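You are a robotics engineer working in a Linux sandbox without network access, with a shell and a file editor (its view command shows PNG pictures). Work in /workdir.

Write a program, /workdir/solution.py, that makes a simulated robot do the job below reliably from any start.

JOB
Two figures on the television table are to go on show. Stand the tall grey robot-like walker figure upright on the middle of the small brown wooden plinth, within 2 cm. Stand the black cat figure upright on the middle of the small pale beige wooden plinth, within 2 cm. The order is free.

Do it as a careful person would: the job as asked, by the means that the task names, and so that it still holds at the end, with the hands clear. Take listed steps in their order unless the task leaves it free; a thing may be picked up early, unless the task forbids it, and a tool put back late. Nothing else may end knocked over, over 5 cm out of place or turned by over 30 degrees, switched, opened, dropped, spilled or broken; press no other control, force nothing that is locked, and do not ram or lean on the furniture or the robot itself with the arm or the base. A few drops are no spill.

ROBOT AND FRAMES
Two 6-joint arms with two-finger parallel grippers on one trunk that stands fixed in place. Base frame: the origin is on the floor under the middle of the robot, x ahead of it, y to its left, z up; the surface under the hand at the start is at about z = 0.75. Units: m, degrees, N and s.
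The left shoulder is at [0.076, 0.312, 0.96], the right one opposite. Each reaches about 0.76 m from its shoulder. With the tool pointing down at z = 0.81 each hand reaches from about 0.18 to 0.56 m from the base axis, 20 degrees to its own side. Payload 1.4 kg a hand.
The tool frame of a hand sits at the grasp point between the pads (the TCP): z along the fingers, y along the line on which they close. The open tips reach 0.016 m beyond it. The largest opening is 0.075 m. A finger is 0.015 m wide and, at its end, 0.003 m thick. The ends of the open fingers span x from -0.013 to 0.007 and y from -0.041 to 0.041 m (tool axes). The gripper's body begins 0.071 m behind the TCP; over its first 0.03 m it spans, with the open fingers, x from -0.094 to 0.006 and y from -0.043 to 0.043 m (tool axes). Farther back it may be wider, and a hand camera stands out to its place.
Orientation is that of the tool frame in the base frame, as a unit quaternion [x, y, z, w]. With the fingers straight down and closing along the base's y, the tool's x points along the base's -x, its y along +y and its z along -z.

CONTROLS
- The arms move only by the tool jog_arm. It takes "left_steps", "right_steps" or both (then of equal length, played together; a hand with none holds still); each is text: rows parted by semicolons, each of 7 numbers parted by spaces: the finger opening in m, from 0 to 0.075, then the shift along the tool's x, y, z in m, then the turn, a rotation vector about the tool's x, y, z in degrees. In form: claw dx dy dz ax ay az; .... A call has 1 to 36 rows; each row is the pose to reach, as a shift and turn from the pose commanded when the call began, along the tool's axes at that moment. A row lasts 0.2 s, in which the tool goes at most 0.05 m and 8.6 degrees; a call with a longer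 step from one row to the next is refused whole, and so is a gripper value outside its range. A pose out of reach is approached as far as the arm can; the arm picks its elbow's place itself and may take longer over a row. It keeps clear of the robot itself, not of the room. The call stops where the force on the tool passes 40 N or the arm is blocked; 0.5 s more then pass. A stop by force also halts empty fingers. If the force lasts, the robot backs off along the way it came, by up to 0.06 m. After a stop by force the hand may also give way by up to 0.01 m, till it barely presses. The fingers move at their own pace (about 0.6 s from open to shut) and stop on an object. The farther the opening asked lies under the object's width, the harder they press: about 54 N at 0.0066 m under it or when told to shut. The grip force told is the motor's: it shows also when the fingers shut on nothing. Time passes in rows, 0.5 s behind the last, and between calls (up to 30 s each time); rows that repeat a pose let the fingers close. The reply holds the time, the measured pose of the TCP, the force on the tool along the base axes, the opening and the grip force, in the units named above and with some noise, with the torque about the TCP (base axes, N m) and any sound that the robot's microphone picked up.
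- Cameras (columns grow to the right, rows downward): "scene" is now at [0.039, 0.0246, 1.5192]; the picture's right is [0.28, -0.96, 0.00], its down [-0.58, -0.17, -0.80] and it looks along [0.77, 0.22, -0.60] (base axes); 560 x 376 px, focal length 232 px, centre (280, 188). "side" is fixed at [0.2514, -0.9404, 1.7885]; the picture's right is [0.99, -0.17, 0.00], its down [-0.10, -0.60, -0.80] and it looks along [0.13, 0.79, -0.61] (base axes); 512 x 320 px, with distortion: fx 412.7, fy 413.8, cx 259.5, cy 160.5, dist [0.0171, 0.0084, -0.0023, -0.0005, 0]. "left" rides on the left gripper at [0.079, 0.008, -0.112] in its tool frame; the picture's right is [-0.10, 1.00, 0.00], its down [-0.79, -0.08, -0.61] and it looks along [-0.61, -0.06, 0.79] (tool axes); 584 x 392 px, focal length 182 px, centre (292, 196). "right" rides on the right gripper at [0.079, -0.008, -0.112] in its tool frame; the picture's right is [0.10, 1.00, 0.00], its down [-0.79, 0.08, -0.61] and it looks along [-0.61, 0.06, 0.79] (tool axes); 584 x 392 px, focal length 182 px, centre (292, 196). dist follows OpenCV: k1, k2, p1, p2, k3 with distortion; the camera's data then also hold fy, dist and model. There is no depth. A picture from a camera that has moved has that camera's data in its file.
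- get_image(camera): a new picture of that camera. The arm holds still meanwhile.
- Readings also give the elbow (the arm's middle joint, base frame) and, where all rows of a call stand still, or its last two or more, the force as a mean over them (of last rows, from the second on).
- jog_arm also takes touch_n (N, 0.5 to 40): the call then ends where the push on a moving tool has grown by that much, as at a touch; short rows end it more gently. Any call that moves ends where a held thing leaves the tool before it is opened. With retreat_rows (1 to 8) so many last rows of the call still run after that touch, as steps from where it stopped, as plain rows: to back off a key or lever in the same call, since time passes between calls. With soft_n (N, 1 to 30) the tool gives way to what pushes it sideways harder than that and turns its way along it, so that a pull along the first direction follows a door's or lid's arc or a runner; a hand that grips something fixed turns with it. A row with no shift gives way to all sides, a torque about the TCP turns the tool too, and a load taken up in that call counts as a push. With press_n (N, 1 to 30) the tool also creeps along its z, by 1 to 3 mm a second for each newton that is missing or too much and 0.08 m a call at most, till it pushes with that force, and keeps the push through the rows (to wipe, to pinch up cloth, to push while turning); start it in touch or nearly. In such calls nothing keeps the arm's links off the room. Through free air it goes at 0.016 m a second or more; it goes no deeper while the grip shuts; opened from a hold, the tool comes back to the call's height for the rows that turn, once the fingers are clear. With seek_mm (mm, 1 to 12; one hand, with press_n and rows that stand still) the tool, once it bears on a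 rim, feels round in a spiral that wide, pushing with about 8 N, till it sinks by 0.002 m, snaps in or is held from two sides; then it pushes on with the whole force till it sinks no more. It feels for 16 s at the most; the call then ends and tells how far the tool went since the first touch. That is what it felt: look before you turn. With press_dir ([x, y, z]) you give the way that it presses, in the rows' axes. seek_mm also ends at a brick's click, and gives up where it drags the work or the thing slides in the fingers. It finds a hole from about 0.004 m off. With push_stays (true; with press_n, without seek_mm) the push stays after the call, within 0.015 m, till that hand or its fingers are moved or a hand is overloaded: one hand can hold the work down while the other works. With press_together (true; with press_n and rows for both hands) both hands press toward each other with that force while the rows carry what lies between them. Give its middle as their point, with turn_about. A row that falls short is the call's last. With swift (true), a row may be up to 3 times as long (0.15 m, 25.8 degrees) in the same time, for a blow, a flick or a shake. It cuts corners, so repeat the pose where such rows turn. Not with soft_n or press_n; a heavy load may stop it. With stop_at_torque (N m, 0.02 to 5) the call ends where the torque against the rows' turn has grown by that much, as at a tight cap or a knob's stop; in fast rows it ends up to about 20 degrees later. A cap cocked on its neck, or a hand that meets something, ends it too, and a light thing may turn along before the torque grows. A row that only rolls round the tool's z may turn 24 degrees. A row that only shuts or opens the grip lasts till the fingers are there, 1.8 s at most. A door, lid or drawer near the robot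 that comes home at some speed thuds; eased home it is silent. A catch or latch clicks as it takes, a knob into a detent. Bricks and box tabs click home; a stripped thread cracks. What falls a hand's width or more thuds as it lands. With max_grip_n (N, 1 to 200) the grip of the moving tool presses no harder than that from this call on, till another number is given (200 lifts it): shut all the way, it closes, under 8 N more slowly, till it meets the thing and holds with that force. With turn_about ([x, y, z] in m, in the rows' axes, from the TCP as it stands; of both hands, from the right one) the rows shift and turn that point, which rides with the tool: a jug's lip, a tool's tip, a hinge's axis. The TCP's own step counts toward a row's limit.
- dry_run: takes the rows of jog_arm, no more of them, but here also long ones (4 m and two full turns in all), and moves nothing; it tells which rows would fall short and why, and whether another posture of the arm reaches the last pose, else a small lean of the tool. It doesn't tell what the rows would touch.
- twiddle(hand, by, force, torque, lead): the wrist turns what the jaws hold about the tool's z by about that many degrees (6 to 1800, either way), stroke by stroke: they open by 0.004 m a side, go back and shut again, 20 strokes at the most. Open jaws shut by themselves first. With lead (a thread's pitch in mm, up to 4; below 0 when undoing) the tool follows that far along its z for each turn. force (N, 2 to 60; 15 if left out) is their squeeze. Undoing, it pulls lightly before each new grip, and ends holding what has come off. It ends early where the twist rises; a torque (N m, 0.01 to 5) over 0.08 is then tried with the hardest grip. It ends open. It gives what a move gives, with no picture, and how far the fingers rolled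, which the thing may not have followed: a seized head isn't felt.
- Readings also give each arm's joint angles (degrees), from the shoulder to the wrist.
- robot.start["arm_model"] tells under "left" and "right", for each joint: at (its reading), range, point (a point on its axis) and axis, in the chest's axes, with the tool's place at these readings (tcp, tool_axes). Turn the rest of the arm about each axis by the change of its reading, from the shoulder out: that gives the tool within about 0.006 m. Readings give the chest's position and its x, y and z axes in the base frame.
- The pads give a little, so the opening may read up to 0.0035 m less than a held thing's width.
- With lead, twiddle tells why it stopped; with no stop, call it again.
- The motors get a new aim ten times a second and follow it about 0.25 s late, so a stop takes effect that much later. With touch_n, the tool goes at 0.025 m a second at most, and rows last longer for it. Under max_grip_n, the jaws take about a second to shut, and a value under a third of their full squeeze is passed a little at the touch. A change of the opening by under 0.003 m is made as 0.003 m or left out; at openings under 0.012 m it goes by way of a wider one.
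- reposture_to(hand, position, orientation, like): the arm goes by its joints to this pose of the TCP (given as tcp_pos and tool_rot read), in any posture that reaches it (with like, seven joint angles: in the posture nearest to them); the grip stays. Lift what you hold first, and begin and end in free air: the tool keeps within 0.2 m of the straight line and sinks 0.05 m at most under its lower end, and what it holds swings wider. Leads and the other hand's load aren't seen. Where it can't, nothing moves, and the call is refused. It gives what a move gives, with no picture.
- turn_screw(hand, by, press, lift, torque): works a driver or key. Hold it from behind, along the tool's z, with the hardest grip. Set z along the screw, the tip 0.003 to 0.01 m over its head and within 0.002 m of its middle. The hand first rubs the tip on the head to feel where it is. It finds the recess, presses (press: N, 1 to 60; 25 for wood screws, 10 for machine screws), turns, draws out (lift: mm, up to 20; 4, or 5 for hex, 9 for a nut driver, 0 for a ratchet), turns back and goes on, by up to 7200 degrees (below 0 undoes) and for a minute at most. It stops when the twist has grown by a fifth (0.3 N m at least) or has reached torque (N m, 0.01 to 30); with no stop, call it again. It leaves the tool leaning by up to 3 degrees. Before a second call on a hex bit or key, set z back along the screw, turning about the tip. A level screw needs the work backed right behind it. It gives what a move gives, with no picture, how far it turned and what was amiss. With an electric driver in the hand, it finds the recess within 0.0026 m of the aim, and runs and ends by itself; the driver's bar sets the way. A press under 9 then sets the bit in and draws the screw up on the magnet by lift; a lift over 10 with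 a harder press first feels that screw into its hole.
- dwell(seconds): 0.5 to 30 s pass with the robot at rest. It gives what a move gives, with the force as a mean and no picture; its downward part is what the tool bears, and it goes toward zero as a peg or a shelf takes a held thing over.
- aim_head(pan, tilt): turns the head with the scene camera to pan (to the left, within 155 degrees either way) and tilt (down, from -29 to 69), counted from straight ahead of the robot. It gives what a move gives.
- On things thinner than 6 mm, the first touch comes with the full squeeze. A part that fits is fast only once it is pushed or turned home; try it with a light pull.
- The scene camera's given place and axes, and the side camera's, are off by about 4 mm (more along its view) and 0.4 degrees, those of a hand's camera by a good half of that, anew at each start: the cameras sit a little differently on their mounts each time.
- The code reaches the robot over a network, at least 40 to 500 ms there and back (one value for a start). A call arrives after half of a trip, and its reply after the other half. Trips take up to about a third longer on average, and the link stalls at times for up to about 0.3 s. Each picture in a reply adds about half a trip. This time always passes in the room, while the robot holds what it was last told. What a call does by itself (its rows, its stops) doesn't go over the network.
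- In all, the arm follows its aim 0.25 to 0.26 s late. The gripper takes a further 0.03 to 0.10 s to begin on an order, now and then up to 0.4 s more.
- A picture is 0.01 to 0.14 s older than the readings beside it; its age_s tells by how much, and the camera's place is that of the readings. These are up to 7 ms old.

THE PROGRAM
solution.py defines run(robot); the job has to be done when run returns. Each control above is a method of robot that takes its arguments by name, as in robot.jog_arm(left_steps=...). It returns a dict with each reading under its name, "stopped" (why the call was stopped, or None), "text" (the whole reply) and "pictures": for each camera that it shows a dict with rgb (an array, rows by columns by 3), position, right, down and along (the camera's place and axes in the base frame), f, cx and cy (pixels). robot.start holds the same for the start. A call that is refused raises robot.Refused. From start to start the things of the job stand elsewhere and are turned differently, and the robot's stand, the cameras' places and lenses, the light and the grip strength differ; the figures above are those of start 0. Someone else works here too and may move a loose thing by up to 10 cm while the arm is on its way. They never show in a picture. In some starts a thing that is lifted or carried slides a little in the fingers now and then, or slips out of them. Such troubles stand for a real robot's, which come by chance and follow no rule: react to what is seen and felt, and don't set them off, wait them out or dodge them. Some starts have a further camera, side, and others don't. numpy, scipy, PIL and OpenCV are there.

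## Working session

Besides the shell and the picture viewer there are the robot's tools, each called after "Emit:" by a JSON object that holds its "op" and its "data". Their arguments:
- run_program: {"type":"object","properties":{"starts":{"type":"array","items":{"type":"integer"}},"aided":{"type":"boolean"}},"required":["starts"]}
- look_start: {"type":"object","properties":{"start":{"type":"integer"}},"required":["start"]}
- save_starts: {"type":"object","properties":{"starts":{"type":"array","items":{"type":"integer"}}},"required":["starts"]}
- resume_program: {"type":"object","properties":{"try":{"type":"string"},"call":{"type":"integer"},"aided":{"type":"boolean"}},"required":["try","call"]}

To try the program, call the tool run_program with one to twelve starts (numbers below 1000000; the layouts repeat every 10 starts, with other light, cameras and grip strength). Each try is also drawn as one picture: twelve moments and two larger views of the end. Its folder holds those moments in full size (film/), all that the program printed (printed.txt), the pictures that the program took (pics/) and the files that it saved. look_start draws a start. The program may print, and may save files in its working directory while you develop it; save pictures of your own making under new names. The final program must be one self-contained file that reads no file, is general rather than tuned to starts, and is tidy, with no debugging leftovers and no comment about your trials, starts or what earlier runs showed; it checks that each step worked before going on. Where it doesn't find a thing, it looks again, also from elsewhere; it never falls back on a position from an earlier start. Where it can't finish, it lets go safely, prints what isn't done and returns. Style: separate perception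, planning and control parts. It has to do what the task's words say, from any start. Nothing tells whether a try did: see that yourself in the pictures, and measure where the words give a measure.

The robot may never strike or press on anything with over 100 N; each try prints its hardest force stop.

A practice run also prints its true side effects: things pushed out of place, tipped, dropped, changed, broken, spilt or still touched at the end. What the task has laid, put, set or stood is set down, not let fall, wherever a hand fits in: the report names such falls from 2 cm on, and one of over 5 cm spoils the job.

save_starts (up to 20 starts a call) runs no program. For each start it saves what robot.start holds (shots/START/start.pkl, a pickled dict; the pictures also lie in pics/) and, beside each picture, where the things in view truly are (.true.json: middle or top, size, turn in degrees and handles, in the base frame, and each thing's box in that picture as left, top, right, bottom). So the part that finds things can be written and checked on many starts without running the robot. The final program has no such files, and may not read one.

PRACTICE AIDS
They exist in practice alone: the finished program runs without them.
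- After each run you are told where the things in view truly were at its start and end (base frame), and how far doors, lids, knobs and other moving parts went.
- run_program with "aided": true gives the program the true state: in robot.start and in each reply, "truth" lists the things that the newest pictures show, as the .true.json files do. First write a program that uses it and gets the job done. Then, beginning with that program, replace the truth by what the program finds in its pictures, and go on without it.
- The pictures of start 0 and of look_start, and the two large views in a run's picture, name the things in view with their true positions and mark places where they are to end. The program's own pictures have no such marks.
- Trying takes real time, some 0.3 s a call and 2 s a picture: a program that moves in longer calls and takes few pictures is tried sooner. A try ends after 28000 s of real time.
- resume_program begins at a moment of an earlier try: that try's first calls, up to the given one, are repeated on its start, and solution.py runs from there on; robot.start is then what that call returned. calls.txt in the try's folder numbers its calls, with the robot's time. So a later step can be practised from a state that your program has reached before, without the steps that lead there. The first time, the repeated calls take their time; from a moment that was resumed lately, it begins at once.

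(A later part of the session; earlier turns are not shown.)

View /workdir/v/z.png

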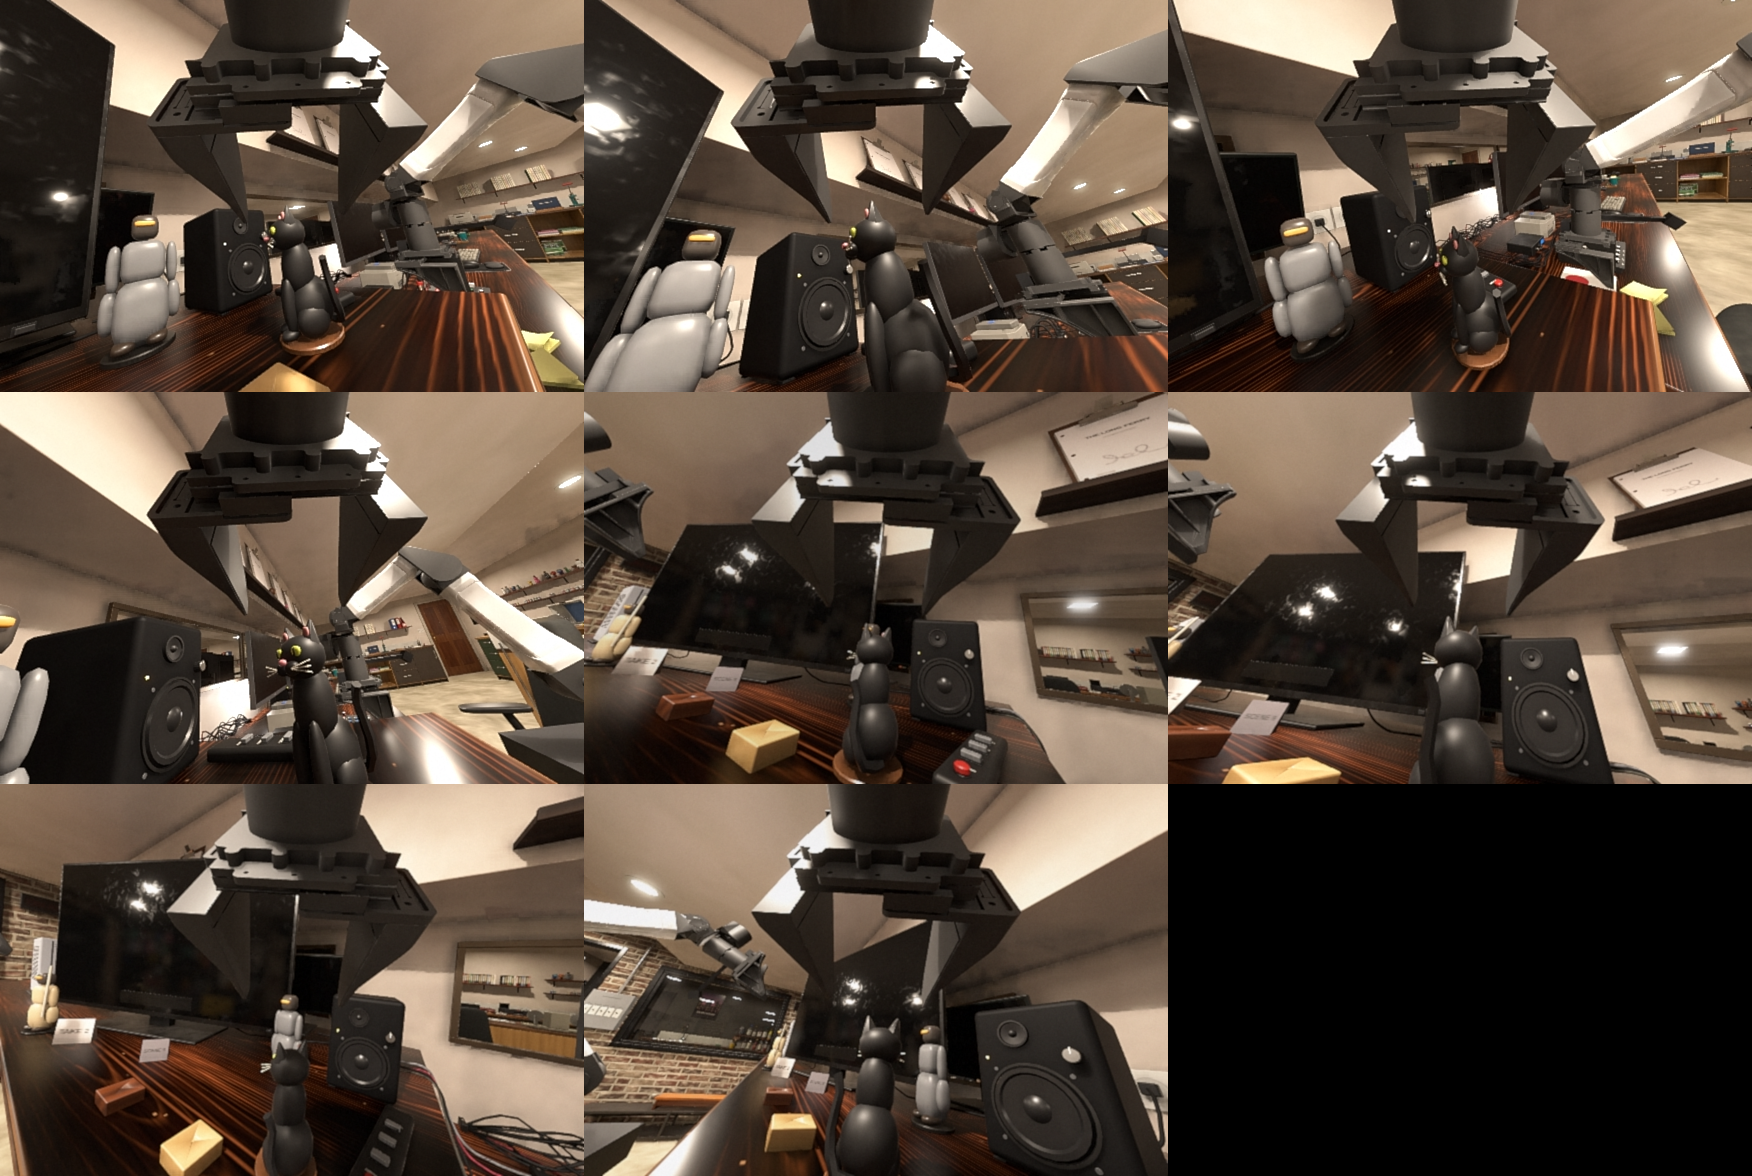

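View /workdir/v/z2.png

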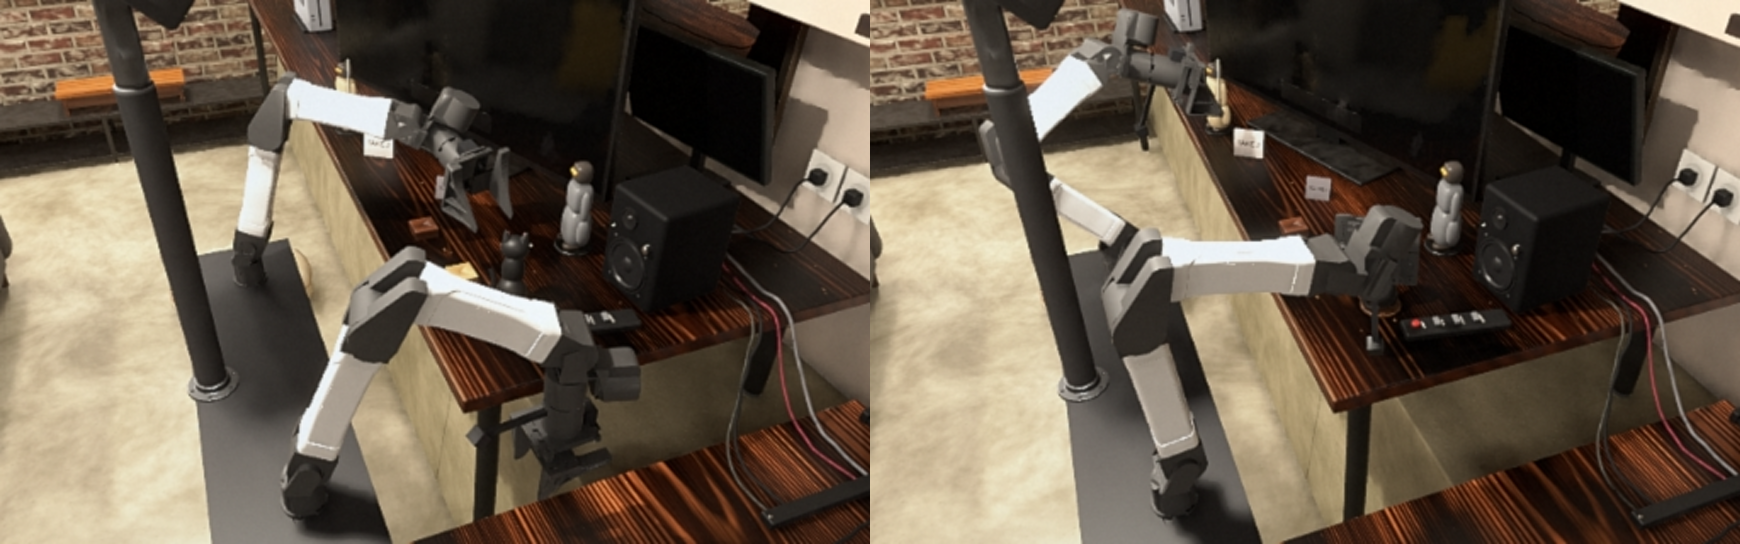

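```bash
cd /workdir; sed -n 2,26p runs/003_start4/printed.txt; python3 -c "
import pickle
L=pickle.load(open('runs/003_start4/log.pkl','rb'))
for t,r in L: print(t,r.get('stopped'),[k for k in r if 'left_' not in k and 'right_' not in k])
"
```

```text
== up
time_s: 0.8
left_tcp_pos: [0.2361, 0.4632, 1.0347]
left_tool_rot: [-0.003, 1.0, 0.005, -0.002]
left_ft_force: [-0.7, -0.5, -1.6]
left_ft_torque: [0.01, 0.01, 0.0]
left_finger_gap: 0.0751
left_gripper_force: 0.0
left_joint angles: [-36.2, 1.4, 0.0, 90.7, 87.7, 90.6, -35.9]
left_elbow: [0.081, 0.3158, 1.2241]
left hand out of reach, approached as far as the arm can: row 1 (row 1: joint 4 at its end (1 is at the shoulder); short by 0.019 m and 0.0 degrees)
right_tcp_pos: [0.376, -0.4072, 0.9147]
right_tool_rot: [-0.005, 1.0, -0.001, -0.008]
right_ft_force: [-3.6, 1.1, -2.1]
right_ft_torque: [-0.02, -0.07, -0.03]
right_finger_gap: 0.0751
right_gripper_force: 0.0
right_joint angles: [-16.4, 24.8, 0.0, 89.3, 66.7, 90.4, -16.9]
right_elbow: [0.1849, -0.3371, 1.2001]
left joints allow a turn about the tool's z of: [60.0, -150.0]
right joints allow a turn about the tool's z of: [140.0, -100.0]
chest position: [-0.0, 0.0, 0.9598]
chest axes: [[1.0, 0.0, 0.0], [0.0, 1.0, 0.0], [0.0, 0.0, 1.0]]
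head pan, tilt: [7.6, 35.3]
[]
up None ['stopped', 'text', 'time_s', 'left hand out of reach, approached as far as the arm can', "left joints allow a turn about the tool's z of", "right joints allow a turn about the tool's z of", 'chest position', 'chest axes', 'head pan, tilt', 'truth', 'pictures']
head None ['stopped', 'text', 'time_s', 'chest position', 'chest axes', 'head pan, tilt', 'truth', 'pictures']
go left [ 0.40416436 -0.0095871   1.10304242] None ['stopped', 'text', 'time_s', 'chest position', 'chest axes', 'head pan, tilt', 'truth', 'pictures']
img None ['stopped', 'text', 'taken', 'truth', 'pictures']
go left [ 0.44356173 -0.04502633  1.08722934] None ['stopped', 'text', 'time_s', 'chest position', 'chest axes', 'head pan, tilt', 'truth', 'pictures']
img None ['stopped', 'text', 'taken', 'truth', 'pictures']
go left [ 0.43104713 -0.03376903  1.17627876] None ['stopped', 'text', 'time_s', 'chest position', 'chest axes', 'head pan, tilt', 'truth', 'pictures']
img None ['stopped', 'text', 'taken', 'truth', 'pictures']
go left [ 4.68403481e-01 -3.04195352e-04  1.10529371e+00] None ['stopped', 'text', 'time_s', 'chest position', 'chest axes', 'head pan, tilt', 'truth', 'pictures']
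img None ['stopped', 'text', 'taken', 'truth', 'pictures']
img None ['stopped', 'text', 'taken', 'truth', 'pictures']
img None ['stopped', 'text', 'taken', 'truth', 'pictures']
go left [0.3, 0.35, 1.2] None ['stopped', 'text', 'time_s', 'chest position', 'chest axes', 'head pan, tilt', 'truth', 'pictures']
go right [ 0.38723595 -0.13561745  1.10304242] None ['stopped', 'text', 'time_s', 'chest position', 'chest axes', 'head pan, tilt', 'truth', 'pictures']
img None ['stopped', 'text', 'taken', 'truth', 'pictures']
go right [ 0.43458859 -0.1118305   1.08722934] None ['stopped', 'text', 'time_s', 'chest position', 'chest axes', 'head pan, tilt', 'truth', 'pictures']
img None ['stopped', 'text', 'taken', 'truth', 'pictures']
go right [ 0.419547   -0.11938644  1.17627876] None ['stopped', 'text', 'time_s', 'chest position', 'chest axes', 'head pan, tilt', 'truth', 'pictures']
img None ['stopped', 'text', 'taken', 'truth', 'pictures']
go right [ 0.4467486  -0.16152271  1.10529371] None ['stopped', 'text', 'time_s', 'chest position', 'chest axes', 'head pan, tilt', 'truth', 'pictures']
img None ['stopped', 'text', 'taken', 'truth', 'pictures']
img None ['stopped', 'text', 'taken', 'truth', 'pictures']
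img None ['stopped', 'text', 'taken', 'truth', 'pictures']
```

```bash
cd /workdir; cat > dev/lib.py <<'E'
import numpy as np, pickle
from scipy.spatial.transform import Rotation as Ro
def tool_rot(az,pitch,roll=0):
    a,p=np.radians([az,pitch])
    z=np.array([np.cos(a)*np.cos(p),np.sin(a)*np.cos(p),-np.sin(p)])
    y=np.array([-np.sin(a),np.cos(a),0]);x=np.cross(y,z)
    return np.c_[x,y,z]@Ro.from_euler('z',roll,degrees=True).as_matrix()
LO=np.array([-148,-88,2,-88,2,-118.]);HI=np.array([173,118,175,88,178,118.])
def ik(hand,p,R):
    s=1 if hand=='left' else -1
    base=np.array([0.06,0.3*s,0.96])
    W=p-R@np.array([0.044,0,0.1663])
    d=W-base;a=np.arctan2(d[1],d[0])
    u=np.array([np.cos(a),np.sin(a),0]);n=np.array([-np.sin(a),np.cos(a),0])
    z=R[:,2];zr,zz,zn=z@u,z[2],z@n
    ph=np.arctan2(-zz,zr)
    yaw=np.arcsin(np.clip(zn,-1,1))
    r=d@u-0.02-0.074*np.cos(ph);h=d[2]+0.074*np.sin(ph)
    L1,L2=0.264,np.hypot(0.245,0.06);D=np.hypot(r,h)
    if D>L1+L2:return None
    e1=np.arctan2(h,r)+np.arccos((L1**2+D**2-L2**2)/(2*L1*D))
    e2=np.arctan2(h-L1*np.sin(e1),r-L1*np.cos(e1))
    q2=np.pi/2-e1;fp=np.arctan2(0.06,0.245)-e2
    q3=fp-q2+np.pi/2;q4=ph-fp
    up=u*np.sin(ph)+np.array([0,0,np.cos(ph)])
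    x0=-up;y0=np.cross(z,x0)
    roll=np.arctan2(R[:,0]@y0,R[:,0]@x0)
    return np.degrees([-s*a,q2,q3,q4,np.pi/2+s*yaw,-s*roll])
def fk(hand,q):
    s=1 if hand=='left' else -1
    E=lambda ax,d:Ro.from_euler(ax,d,degrees=True).as_matrix()
    R=E('z',-s*q[0]);p=np.array([0.06,0.3*s,0.96])+R@[0.02,0,0]
    R=R@E('y',q[1]);p=p+R@[0,0,0.264]
    R=R@E('y',q[2]-90);p=p+R@[0.245,0,0.06]
    R=R@E('y',q[3]);p=p+R@[0.074,0,0]
    R=R@E('z',s*(q[4]-90))@E('x',-s*q[5])@E('y',90)
    return p+R@[0.044,0,0.1663],R
class Dev:
    def __init__(s,robot):
        s.r=robot;s.st=dict(robot.start);s.log=[('start',robot.start,dict(robot.start))];s.gap={'left':.075,'right':.075}
    def rec(s,tag,r):
        s.st.update({k:v for k,v in r.items() if k!='pictures'});s.log.append((tag,r,{k:v for k,v in s.st.items() if k not in('pictures',)}))
        for k in r:
            if 'reach' in k or 'sound' in k: print('   !',k,r[k])
        if r.get('stopped'):print('   stopped',r['stopped'])
        return r
    def pose(s,h): return np.array(s.st[h+'_tcp_pos']),Ro.from_quat(s.st[h+'_tool_rot']).as_matrix()
    def q(s,h): return np.delete(np.array(s.st[h+'_joint angles']),2)
    def rows(s,h,poses,gap=None,**kw):
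        if gap is not None:s.gap[h]=gap
        for i in range(0,len(poses),36):
            p0,R0=s.pose(h)
            t=';'.join(f'{s.gap[h]:.4f} '+' '.join(f'{v:.5f}' for v in np.r_[R0.T@(p-p0),Ro.from_matrix(R0.T@R).as_rotvec(degrees=True)]) for p,R in poses[i:i+36])
            r=s.rec('jog',s.r.jog_arm(**{h+'_steps':t},**kw))
        return r
    def joint(s,h,p,R):
        q1=ik(h,np.array(p),R)
        if q1 is None or (q1<LO+1).any() or (q1>HI-1).any(): print('no ik',h,p,q1);return False
        q0=s.q(h)
        for n in range(1,100):
            P=[fk(h,q0+(q1-q0)*k/n) for k in range(n+1)]
            if all(np.linalg.norm(a[0]-b[0])<.035 and Ro.from_matrix(a[1].T@b[1]).magnitude()<.12 for a,b in zip(P,P[1:])):break
        s.rows(h,P[1:]);return True
    def line(s,h,p,R=None,step=.02,**kw):
        p0,R0=s.pose(h);R=R0 if R is None else R;p=np.array(p)
        w=Ro.from_matrix(R0.T@R).as_rotvec()
        n=int(max(1,np.ceil(np.linalg.norm(p-p0)/step),np.ceil(np.linalg.norm(w)/.1)))
        return s.rows(h,[(p0+(p-p0)*k/n,R0@Ro.from_rotvec(w*k/n).as_matrix()) for k in range(1,n+1)],**kw)
    def img(s,c,tag=''): return s.rec('img '+c+' '+tag,s.r.get_image(camera=c))
    def head(s,pan,tilt): return s.rec('head',s.r.aim_head(pan=pan,tilt=tilt))
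    def park(s,h):
        g=1 if h=='left' else -1
        p,R=s.pose(h)
        if p[2]<1.0:s.line(h,[p[0]-.03,p[1],1.02],step=.035)
        s.joint(h,[.27,.44*g,1.22],tool_rot(34*g,35))
    def save(s): pickle.dump(s.log,open('log.pkl','wb'))
    def things(s,name,T=None): return [t for t in (T or s.st['truth']) if t['name']==name and t.get('size',[0,0,0])[2]<.2]
E
cat > dev/ex2.py <<'E'
def run(robot):
    d=Dev(robot)
    cat=np.array(d.things('cat figure')[0]['centre']);wk=np.array(d.things('walker figure')[0]['centre'])
    d.park('left');d.park('right')
    d.head(8,45);d.img('scene','park')
    if abs(cat[0]-.536)<.003:
        d.head(0,25)
        for p,az,pitch,roll in (([.42,-.08,1.36],-75,0,0),([.42,-.08,1.36],-75,0,90),([.42,-.08,1.36],-75,0,-90)):
            d.joint('left',p,tool_rot(az,pitch,roll));d.img('scene','hand');d.img('side','hand')
        d.park('left')
    for h,s in(('left',1),('right',-1)):
        for tgt,dz,pitch,daz,back in((cat,0.115,45,0,0.03),(cat,0.06,28,0,0.09),(cat,0.115,35,35,0.03),(cat,0.115,35,-25,0.03),(wk,0.15,25,0,0.07),(wk,0.15,15,20,0.08)):
            az=np.degrees(np.arctan2(tgt[1]-.3*s,tgt[0]-.06))-s*daz
            R=tool_rot(az,pitch);p=tgt+[0,0,dz]-R[:,2]*back
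            q=ik(h,p,R)
            if q is None: continue
            cam=p+R@[.1,0,-.11]
            if tgt is wk and np.linalg.norm(np.cross(np.r_[(cat-cam)[:2],0],np.r_[R[:2,2],0]))<.09: continue
            pre=p-np.r_[R[:2,2],0]*.09+[0,0,.04]
            if not d.joint(h,pre,R):continue
            d.line(h,p,R);d.img(h,'fig');d.line(h,pre,R,step=.035)
        d.park(h)
    d.save();print('done')
E
cat dev/lib.py dev/ex2.py > solution.py
```

```text
(no output)
```

Emit:
{"op": "run_program", "data": {"starts": [3,6], "aided": true}}

```text
start 3: the program ran to its end; ended at 54 s after 25 calls; force stops 0; side effects: none; picture: runs/004_start3/film.png
truly, at the start (base frame, m): walker figure middle [0.69, 0.095, 1.049], turned -100.0 degrees; plinth middle [0.42, 0.25, 0.966], turned 0.0 degrees; cat figure middle [0.536, 0.022, 1.032], turned -82.0 degrees; plinth middle [0.419, 0.063, 0.966], turned 84.0 degrees; sticky note pad middle [0.325, -0.46, 0.753], turned -70.0 degrees; remote control power key middle [0.514, -0.127, 0.976], slid to -0.0 (shut 0.0, open 0.003); remote control input key middle [0.551, -0.134, 0.976], slid to -0.0 (shut 0.0, open 0.003); remote control middle [0.585, -0.14, 0.963], turned 80.0 degrees; remote control louder key middle [0.585, -0.14, 0.976], slid to -0.0 (shut 0.0, open 0.003); tent card middle [0.437, 0.64, 0.987], turned -35.0 degrees; disc mailer middle [0.455, -0.54, 0.756], turned 2.0 degrees; remote control quieter key middle [0.619, -0.146, 0.976], slid to -0.0 (shut 0.0, open 0.003); tent card middle [0.525, 0.38, 0.978], turned -35.0 degrees; sticky note pad middle [0.322, -0.57, 0.753], turned -115.0 degrees; walker figure middle [0.398, 0.799, 1.059], turned -70.0 degrees; television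 speaker volume knob middle [0.692, -0.131, 1.09], turned to 135.0 degrees (shut 0.0, open 270.0)
truly, at the end (base frame, m): walker figure middle [0.69, 0.095, 1.049], turned -100.0 degrees; plinth middle [0.42, 0.25, 0.966], turned 0.0 degrees; cat figure middle [0.536, 0.022, 1.032], turned -82.0 degrees; plinth middle [0.419, 0.063, 0.966], turned 84.0 degrees; tent card middle [0.437, 0.64, 0.987], turned -35.0 degrees; tent card middle [0.525, 0.38, 0.978], turned -35.0 degrees; television middle [0.643, 0.63, 1.266], turned -70.0 degrees
truly, parts that move: remote control power key slides from 0 (shut) to 3 (open) mm: -0 at the start, -0 to -0 on the way, -0 at the end; remote control input key slides from 0 (shut) to 3 (open) mm: -0 at the start, -0 to -0 on the way, -0 at the end; remote control louder key slides from 0 (shut) to 3 (open) mm: -0 at the start, -0 to -0 on the way, -0 at the end; remote control quieter key slides from 0 (shut) to 3 (open) mm: -0 at the start, -0 to -0 on the way, -0 at the end; television speaker volume knob turns from 0 (shut) to 270 (open) degrees: 135 at the start, 135 to 135 on the way, 135 at the end; television power key slides from 0 (shut) to 3 (open) mm: -0 at the start, -0 to -0 on the way, -0 at the end
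no ik left [0.42, -0.08, 1.36] None
done

start 6: the program ran to its end; ended at 28 s after 15 calls; force stops 0; side effects: none; picture: runs/004_start6/film.png
truly, at the start (base frame, m): walker figure middle [0.702, 0.008, 1.049], turned -2.0 degrees; plinth middle [0.42, 0.2, 0.966], turned 0.0 degrees; cat figure middle [0.559, -0.078, 1.032], turned 159.0 degrees; plinth middle [0.446, 0.023, 0.966], turned 34.0 degrees; sticky note pad middle [0.325, -0.51, 0.753], turned -70.0 degrees; disc mailer middle [0.455, -0.59, 0.756], turned 2.0 degrees; tent card middle [0.437, 0.59, 0.987], turned -35.0 degrees; sticky note pad middle [0.322, -0.62, 0.753], turned -115.0 degrees; remote control power key middle [0.514, -0.177, 0.976], slid to -0.0 (shut 0.0, open 0.003); remote control input key middle [0.551, -0.184, 0.976], slid to -0.0 (shut 0.0, open 0.003); remote control middle [0.585, -0.19, 0.963], turned 80.0 degrees; remote control louder key middle [0.585, -0.19, 0.976], slid to -0.0 (shut 0.0, open 0.003); tent card middle [0.525, 0.33, 0.978], turned -35.0 degrees; walker figure middle [0.398, 0.749, 1.059], turned -70.0 degrees; audio mixer mic level knob middle [0.383, -0.73, 0.788], turned to 0.0 degrees (shut 0.0, open 270.0); audio mixer mic pan knob middle [0.408, -0.73, 0.791], turned to 135.0 degrees (shut 0.0, open 270.0)
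truly, at the end (base frame, m): walker figure middle [0.702, 0.008, 1.049], turned -2.0 degrees; plinth middle [0.42, 0.2, 0.966], turned 0.0 degrees; cat figure middle [0.559, -0.078, 1.032], turned 159.0 degrees; plinth middle [0.446, 0.023, 0.966], turned 34.0 degrees; tent card middle [0.437, 0.59, 0.987], turned -35.0 degrees; tent card middle [0.525, 0.33, 0.978], turned -35.0 degrees; walker figure middle [0.398, 0.749, 1.059], turned -70.0 degrees; television middle [0.643, 0.58, 1.266], turned -70.0 degrees
truly, parts that move: remote control power key slides from 0 (shut) to 3 (open) mm: -0 at the start, -0 to -0 on the way, -0 at the end; remote control input key slides from 0 (shut) to 3 (open) mm: -0 at the start, -0 to -0 on the way, -0 at the end; remote control louder key slides from 0 (shut) to 3 (open) mm: -0 at the start, -0 to -0 on the way, -0 at the end; audio mixer mic level knob turns from 0 (shut) to 270 (open) degrees: 0 at the start, 0 to 0 on the way, 0 at the end; audio mixer mic pan knob turns from 0 (shut) to 270 (open) degrees: 135 at the start, 135 to 135 on the way, 135 at the end; audio mixer mic bass knob turns from 0 (shut) to 270 (open) degrees: 135 at the start, 135 to 135 on the way, 135 at the end; remote control quieter key slides from 0 (shut) to 3 (open) mm: -0 at the start, -0 to -0 on the way, -0 at the end; television speaker volume knob turns from 0 (shut) to 270 (open) degrees: 135 at the start, 135 to 135 on the way, 135 at the end
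done
```

```bash
cd /workdir; cat > dev/u.py <<'E'
import sys,pickle,numpy as np,cv2,glob
sys.path.insert(0,'/workdir/dev')
from lib import *
np.set_printoptions(precision=4,suppress=True,linewidth=170)
def load(d): return pickle.load(open(f'/workdir/runs/{d}/log.pkl','rb'))
def proj(c,P):
    d=np.asarray(P,float)-c['position'];z=d@c['along']
    return np.stack([c['cx']+c['f']*(d@c['right'])/z,c['cy']+c['f']*(d@c['down'])/z],-1)
def tile(ims,n):
    H=max(i.shape[0] for i in ims);W=max(i.shape[1] for i in ims)
    ims=[cv2.copyMakeBorder(i,0,H-i.shape[0],0,W-i.shape[1],0) for i in ims]
    while len(ims)%n: ims.append(ims[0]*0)
    return np.vstack([np.hstack(ims[r:r+n]) for r in range(0,len(ims),n)])
def gam(im,g=.6): return (255*(im/255.)**g).astype(np.uint8)
def save(n,im): cv2.imwrite(f'/workdir/v/{n}.png',np.ascontiguousarray(im[:,:,::-1]))
E
cat > dev/t.py <<'E'
from u import *
L=load('004_start3')
ims=[]
for tag,r,st in L:
    if tag.startswith('img'): print(tag)
    if tag=='img scene hand' and len(ims)<3:
        c=r['pictures']['scene'];p=np.array(st['left_tcp_pos']);R=Ro.from_quat(st['left_tool_rot']).as_matrix()
        K=3
        im=cv2.resize(gam(c['rgb']),None,fx=K,fy=K,interpolation=cv2.INTER_CUBIC)
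        for x in np.arange(-.12,.13,.02):
            for z in np.arange(-.2,.021,.02):
                u=(proj(c,p+R@[x,0,z])+.5)*K
                cv2.circle(im,tuple(u.astype(int)),2,(0,255,0) if abs(x)>1e-6 and abs(z)>1e-6 else (255,0,0),-1)
        u=(proj(c,p+R@[.079,.008,-.112])+.5)*K;cv2.circle(im,tuple(u.astype(int)),4,(0,255,255),-1)
        u=((proj(c,p+R@[0,0,-.08])+.5)*K).astype(int)
        ims.append(im[max(0,u[1]-330):u[1]+330,max(0,u[0]-300):u[0]+280]);print(p,R)
save('z',tile(ims,3))
E
python3 dev/t.py
```

```text
img scene park
img scene hand
[0.2711 0.4391 1.2176] [[-0.4897 -0.5538  0.6734]
 [-0.3225  0.8326  0.4502]
 [-0.81    0.0033 -0.5864]]
img side hand
img scene hand
[ 0.4214 -0.0747  1.3608] [[ 0.9615 -0.0052  0.2746]
 [ 0.2746 -0.0036 -0.9615]
 [ 0.006   1.     -0.002 ]]
img side hand
img scene hand
[ 0.4169 -0.0851  1.3621] [[-0.9673  0.0258  0.2523]
 [-0.2524 -0.001  -0.9676]
 [-0.0247 -0.9997  0.0074]]
img side hand
img left fig
img right fig
```

View /workdir/v/z.png

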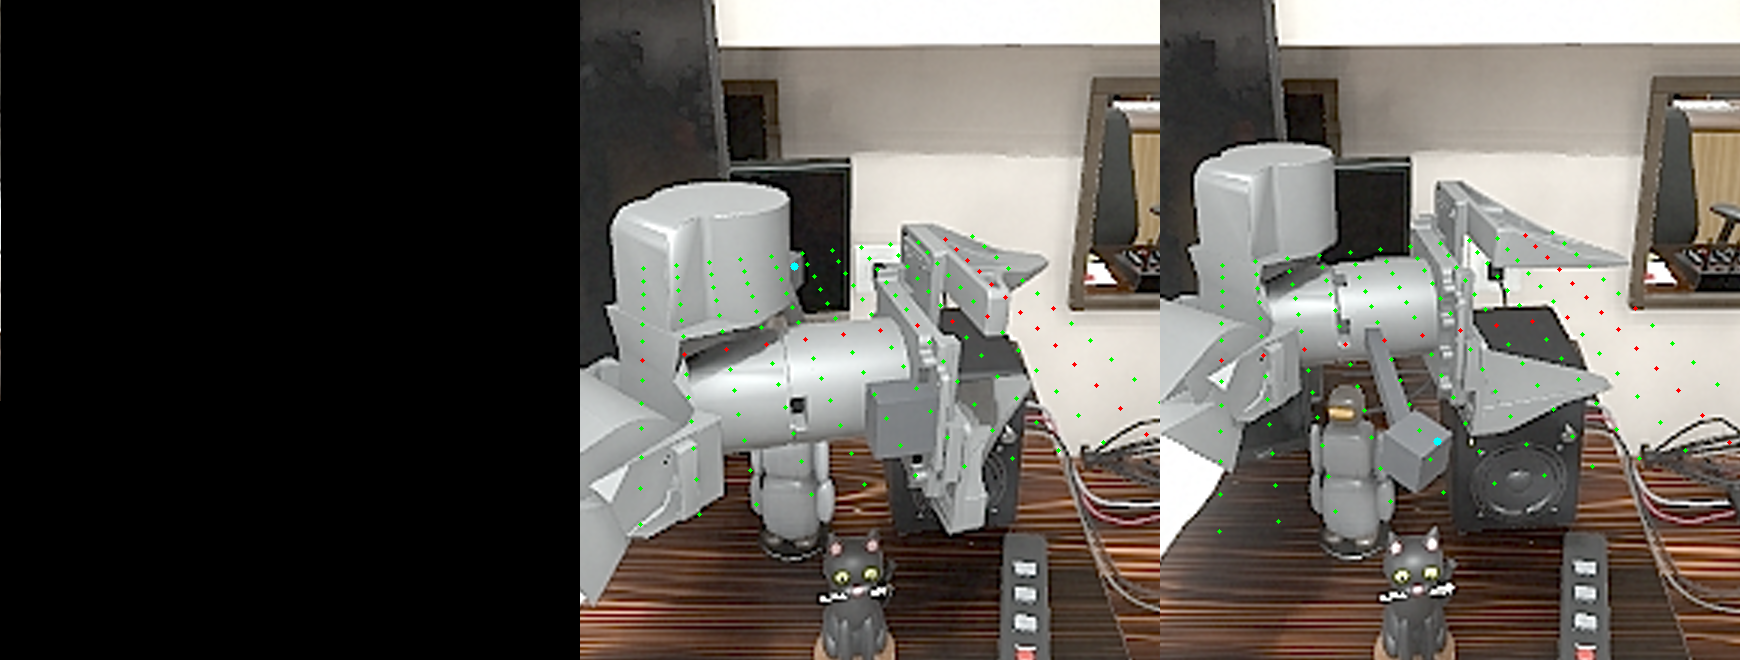

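```bash
cd /workdir; cat > dev/t.py <<'E'
from u import *
ims=[]
for d in('004_start3','004_start6'):
  for tag,r,st in load(d):
    if tag.endswith('fig'):
        h=tag.split()[1];c=r['pictures'][h];print(d,tag,st[h+'_tcp_pos'])
        im=gam(c['rgb'])[::-1,::-1]
        ims.append(cv2.resize(im[160:392,190:400],None,fx=2.5,fy=2.5,interpolation=cv2.INTER_CUBIC))
save('z',tile(ims,3))
for h,s in(('left',1),):
  for tgt,dz,pitch,daz,back in (((.536,.022,1.032),0.115,45,0,0.03),((.536,.022,1.032),0.115,35,35,0.03),((.69,.095,1.049),0.15,25,0,0.07)):
    az=np.degrees(np.arctan2(tgt[1]-.3*s,tgt[0]-.06))-s*daz
    R=tool_rot(az,pitch);p=np.array(tgt)+[0,0,dz]-R[:,2]*back;print(ik(h,p,R))
E
python3 dev/t.py
```

```text
004_start3 img left fig [0.4643, 0.0634, 1.1267]
004_start3 img right fig [0.4695, -0.0218, 1.1316]
004_start6 img left fig [0.4949, -0.0291, 1.1344]
004_start6 img right fig [0.4852, -0.1105, 1.1278]
None
None
None
```

View /workdir/v/z.png

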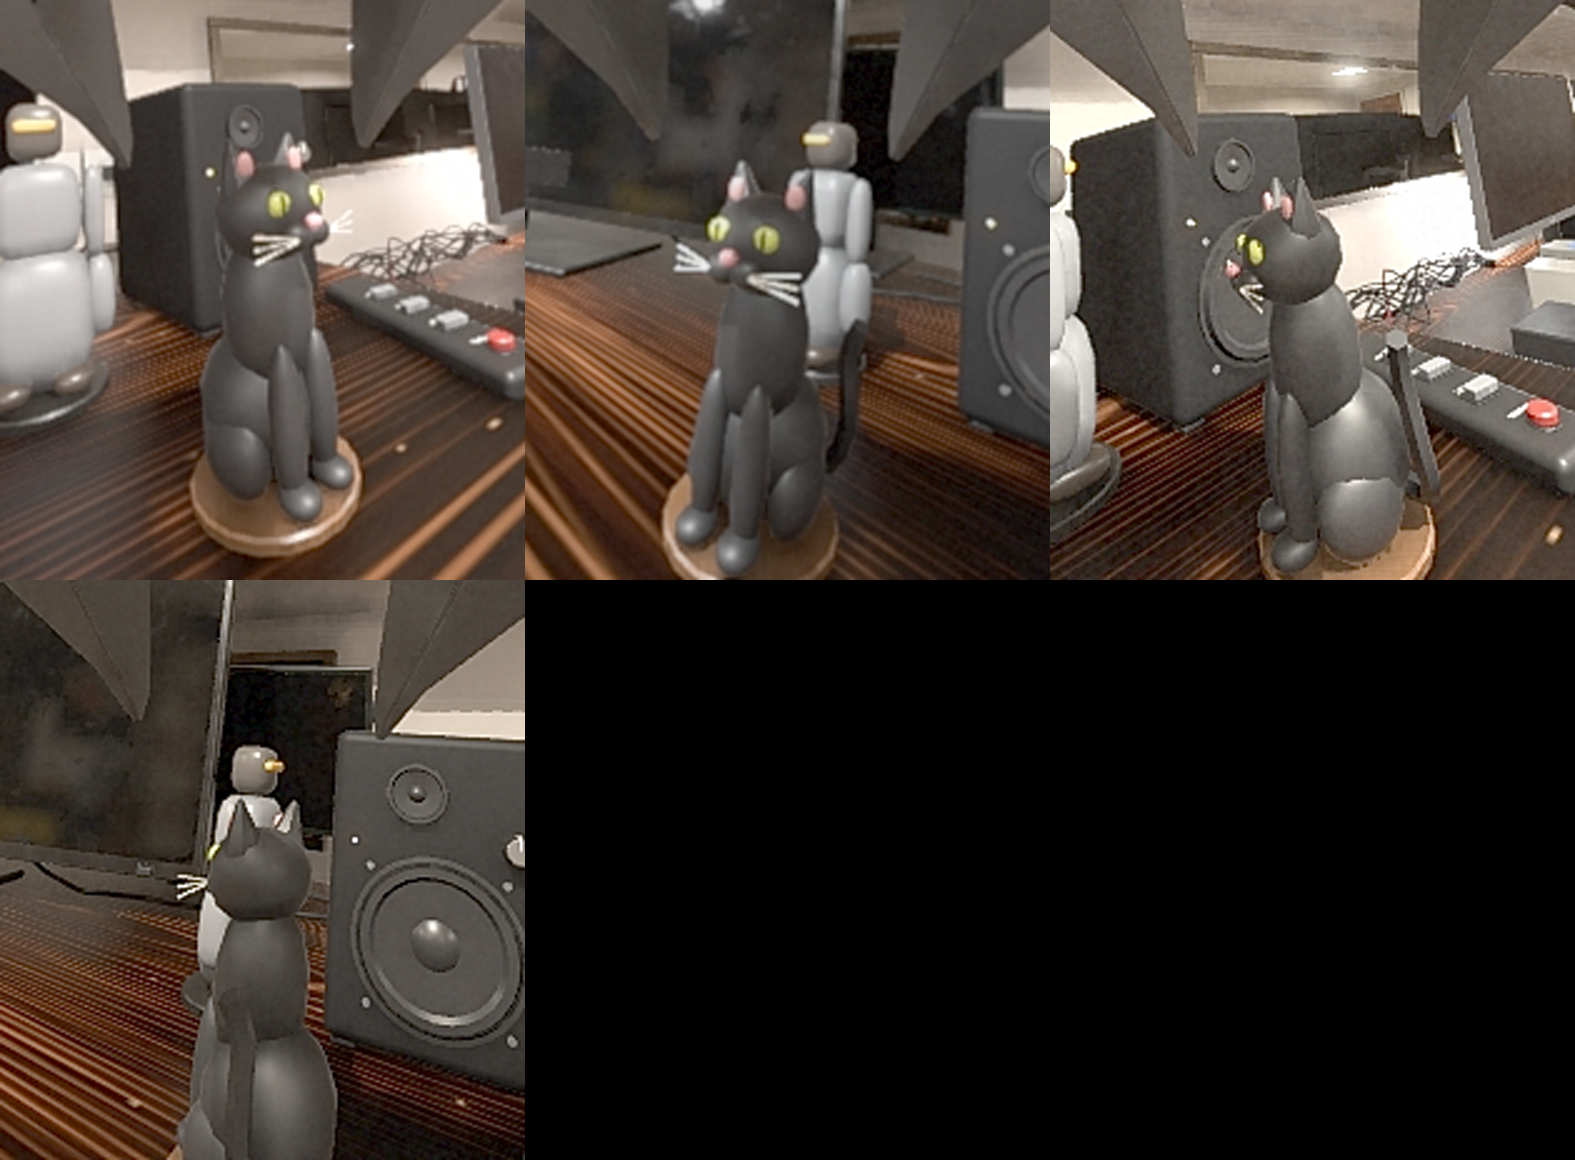

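```bash
cd /workdir; cat >> dev/u.py <<'E'
def rect(c,ctr,px=3000,w=.06,z0=-.02,z1=.18,grid=True):
    """picture warped on the vertical plane through ctr that faces the camera"""
    d=np.r_[(ctr-c['position'])[:2],0];d/=np.linalg.norm(d);e=np.array([d[1],-d[0],0])
    a=np.arange(-w,w,1/px);z=np.arange(z1,z0,-1/px)
    P=np.r_[ctr[:2],.955]+a[None,:,None]*e+z[:,None,None]*np.array([0,0,1.])
    uv=proj(c,P).astype(np.float32)
    im=gam(cv2.remap(c['rgb'],uv[...,0],uv[...,1],cv2.INTER_CUBIC))
    if grid:
        for zz in np.arange(0,z1,.02):
            y=int((z1-zz)*px);cv2.line(im,(0,y),(12,y),(0,255,0));cv2.putText(im,f'{zz*1000:.0f}',(14,y+4),0,.35,(0,255,0))
            for aa in np.arange(-.04,.041,.02): cv2.circle(im,(int((aa+w)*px),y),1,(0,255,0),-1)
    return im
E
cat > dev/t.py <<'E'
from u import *
ims=[]
for d in('004_start3','004_start6'):
  L=load(d);T=L[0][1]['truth'];cat=[t for t in T if t['name']=='cat figure'][0]
  for tag,r,st in L:
    if tag.endswith('fig'):
        h=tag.split()[1];c=r['pictures'][h];ctr=np.array(cat['centre']);v=c['position']-ctr
        print(v,(np.degrees(np.arctan2(v[1],v[0]))-cat['yaw']+90+180)%360-180)
        ims.append(rect(c,ctr))
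save('z',tile(ims,4))
E
python3 dev/t.py
```

```text
[-0.1859  0.1177  0.0786] -40.33937707974127
[-0.1759 -0.1267  0.0841] 27.765040802964933
[-0.1676  0.1367  0.0855] 71.79819844471805
[-0.1944 -0.095   0.0802] 137.04397949556426
```

View /workdir/v/z.png

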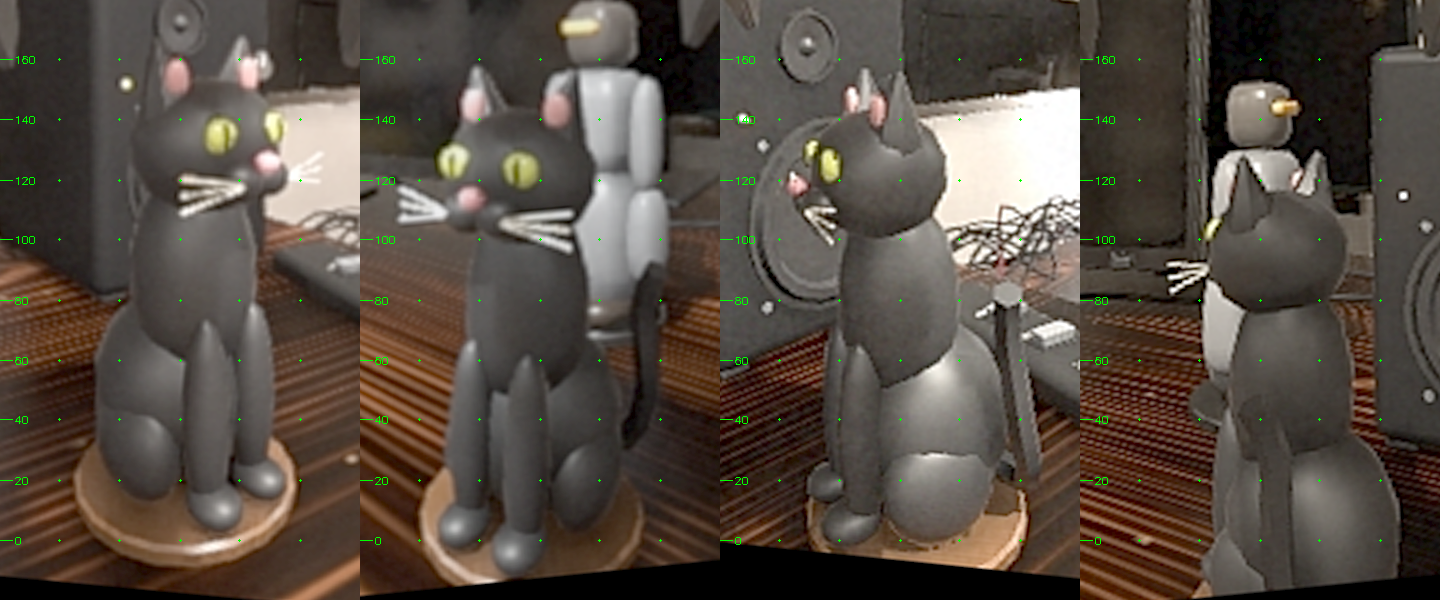

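Emit:
{"op": "save_starts", "data": {"starts": [20,21,22,23,24,25,26,27,28,29,30,31,32,33,34,35,36,37,38,39]}}

```text
shots/20: start.pkl, pics/000_scene.true.json, pics/000_right.true.json, pics/000_left.true.json, pics/000_side.true.json
shots/21: start.pkl, pics/000_scene.true.json, pics/000_right.true.json, pics/000_left.true.json, pics/000_side.true.json
shots/22: start.pkl, pics/000_scene.true.json, pics/000_right.true.json, pics/000_left.true.json, pics/000_side.true.json
shots/23: start.pkl, pics/000_scene.true.json, pics/000_right.true.json, pics/000_left.true.json, pics/000_side.true.json
shots/24: start.pkl, pics/000_scene.true.json, pics/000_right.true.json, pics/000_left.true.json, pics/000_side.true.json
shots/25: start.pkl, pics/000_scene.true.json, pics/000_right.true.json, pics/000_left.true.json, pics/000_side.true.json
shots/26: start.pkl, pics/000_scene.true.json, pics/000_right.true.json, pics/000_left.true.json, pics/000_side.true.json
shots/27: start.pkl, pics/000_scene.true.json, pics/000_right.true.json, pics/000_left.true.json, pics/000_side.true.json
shots/28: start.pkl, pics/000_scene.true.json, pics/000_right.true.json, pics/000_left.true.json, pics/000_side.true.json
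shots/29: start.pkl, pics/000_scene.true.json, pics/000_right.true.json, pics/000_left.true.json, pics/000_side.true.json
shots/30: start.pkl, pics/000_scene.true.json, pics/000_right.true.json, pics/000_left.true.json, pics/000_side.true.json
shots/31: start.pkl, pics/000_scene.true.json, pics/000_right.true.json, pics/000_left.true.json, pics/000_side.true.json
shots/32: start.pkl, pics/000_scene.true.json, pics/000_right.true.json, pics/000_left.true.json, pics/000_side.true.json
shots/33: start.pkl, pics/000_scene.true.json, pics/000_right.true.json, pics/000_left.true.json, pics/000_side.true.json
shots/34: start.pkl, pics/000_scene.true.json, pics/000_right.true.json, pics/000_left.true.json, pics/000_side.true.json
shots/35: start.pkl, pics/000_scene.true.json, pics/000_right.true.json, pics/000_left.true.json, pics/000_side.true.json
shots/36: start.pkl, pics/000_scene.true.json, pics/000_right.true.json, pics/000_left.true.json, pics/000_side.true.json
shots/37: start.pkl, pics/000_scene.true.json, pics/000_right.true.json, pics/000_left.true.json, pics/000_side.true.json
shots/38: start.pkl, pics/000_scene.true.json, pics/000_right.true.json, pics/000_left.true.json, pics/000_side.true.json
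shots/39: start.pkl, pics/000_scene.true.json, pics/000_right.true.json, pics/000_left.true.json, pics/000_side.true.json
```

Emit:
{"op": "save_starts", "data": {"starts": [40,41,42,43,44,45,46,47,48,49,50,51,52,53,54,55,56,57,58,59]}}

```text
shots/40: start.pkl, pics/000_scene.true.json, pics/000_right.true.json, pics/000_left.true.json, pics/000_side.true.json
shots/41: start.pkl, pics/000_scene.true.json, pics/000_right.true.json, pics/000_left.true.json, pics/000_side.true.json
shots/42: start.pkl, pics/000_scene.true.json, pics/000_right.true.json, pics/000_left.true.json, pics/000_side.true.json
shots/43: start.pkl, pics/000_scene.true.json, pics/000_right.true.json, pics/000_left.true.json, pics/000_side.true.json
shots/44: start.pkl, pics/000_scene.true.json, pics/000_right.true.json, pics/000_left.true.json, pics/000_side.true.json
shots/45: start.pkl, pics/000_scene.true.json, pics/000_right.true.json, pics/000_left.true.json, pics/000_side.true.json
shots/46: start.pkl, pics/000_scene.true.json, pics/000_right.true.json, pics/000_left.true.json, pics/000_side.true.json
shots/47: start.pkl, pics/000_scene.true.json, pics/000_right.true.json, pics/000_left.true.json, pics/000_side.true.json
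shots/48: start.pkl, pics/000_scene.true.json, pics/000_right.true.json, pics/000_left.true.json, pics/000_side.true.json
shots/49: start.pkl, pics/000_scene.true.json, pics/000_right.true.json, pics/000_left.true.json, pics/000_side.true.json
shots/50: start.pkl, pics/000_scene.true.json, pics/000_right.true.json, pics/000_left.true.json, pics/000_side.true.json
shots/51: start.pkl, pics/000_scene.true.json, pics/000_right.true.json, pics/000_left.true.json, pics/000_side.true.json
shots/52: start.pkl, pics/000_scene.true.json, pics/000_right.true.json, pics/000_left.true.json, pics/000_side.true.json
shots/53: start.pkl, pics/000_scene.true.json, pics/000_right.true.json, pics/000_left.true.json, pics/000_side.true.json
shots/54: start.pkl, pics/000_scene.true.json, pics/000_right.true.json, pics/000_left.true.json, pics/000_side.true.json
shots/55: start.pkl, pics/000_scene.true.json, pics/000_right.true.json, pics/000_left.true.json, pics/000_side.true.json
shots/56: start.pkl, pics/000_scene.true.json, pics/000_right.true.json, pics/000_left.true.json, pics/000_side.true.json
shots/57: start.pkl, pics/000_scene.true.json, pics/000_right.true.json, pics/000_left.true.json, pics/000_side.true.json
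shots/58: start.pkl, pics/000_scene.true.json, pics/000_right.true.json, pics/000_left.true.json, pics/000_side.true.json
shots/59: start.pkl, pics/000_scene.true.json, pics/000_right.true.json, pics/000_left.true.json, pics/000_side.true.json
```

Emit:
{"op": "save_starts", "data": {"starts": [500060,500061,500062,500063,500064,500065,500066,500067,500068,500069,70,71,72,73,74,75,76,77,78,79]}}

```text
shots/500060: start.pkl, pics/000_scene.true.json, pics/000_right.true.json, pics/000_left.true.json, pics/000_side.true.json
shots/500061: start.pkl, pics/000_scene.true.json, pics/000_right.true.json, pics/000_left.true.json, pics/000_side.true.json
shots/500062: start.pkl, pics/000_scene.true.json, pics/000_right.true.json, pics/000_left.true.json, pics/000_side.true.json
shots/500063: start.pkl, pics/000_scene.true.json, pics/000_right.true.json, pics/000_left.true.json, pics/000_side.true.json
shots/500064: start.pkl, pics/000_scene.true.json, pics/000_right.true.json, pics/000_left.true.json, pics/000_side.true.json
shots/500065: start.pkl, pics/000_scene.true.json, pics/000_right.true.json, pics/000_left.true.json, pics/000_side.true.json
shots/500066: start.pkl, pics/000_scene.true.json, pics/000_right.true.json, pics/000_left.true.json, pics/000_side.true.json
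shots/500067: start.pkl, pics/000_scene.true.json, pics/000_right.true.json, pics/000_left.true.json, pics/000_side.true.json
shots/500068: start.pkl, pics/000_scene.true.json, pics/000_right.true.json, pics/000_left.true.json, pics/000_side.true.json
shots/500069: start.pkl, pics/000_scene.true.json, pics/000_right.true.json, pics/000_left.true.json, pics/000_side.true.json
shots/70: start.pkl, pics/000_scene.true.json, pics/000_right.true.json, pics/000_left.true.json, pics/000_side.true.json
shots/71: start.pkl, pics/000_scene.true.json, pics/000_right.true.json, pics/000_left.true.json, pics/000_side.true.json
shots/72: start.pkl, pics/000_scene.true.json, pics/000_right.true.json, pics/000_left.true.json, pics/000_side.true.json
shots/73: start.pkl, pics/000_scene.true.json, pics/000_right.true.json, pics/000_left.true.json, pics/000_side.true.json
shots/74: start.pkl, pics/000_scene.true.json, pics/000_right.true.json, pics/000_left.true.json, pics/000_side.true.json
shots/75: start.pkl, pics/000_scene.true.json, pics/000_right.true.json, pics/000_left.true.json, pics/000_side.true.json
shots/76: start.pkl, pics/000_scene.true.json, pics/000_right.true.json, pics/000_left.true.json, pics/000_side.true.json
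shots/77: start.pkl, pics/000_scene.true.json, pics/000_right.true.json, pics/000_left.true.json, pics/000_side.true.json
shots/78: start.pkl, pics/000_scene.true.json, pics/000_right.true.json, pics/000_left.true.json, pics/000_side.true.json
shots/79: start.pkl, pics/000_scene.true.json, pics/000_right.true.json, pics/000_left.true.json, pics/000_side.true.json
```

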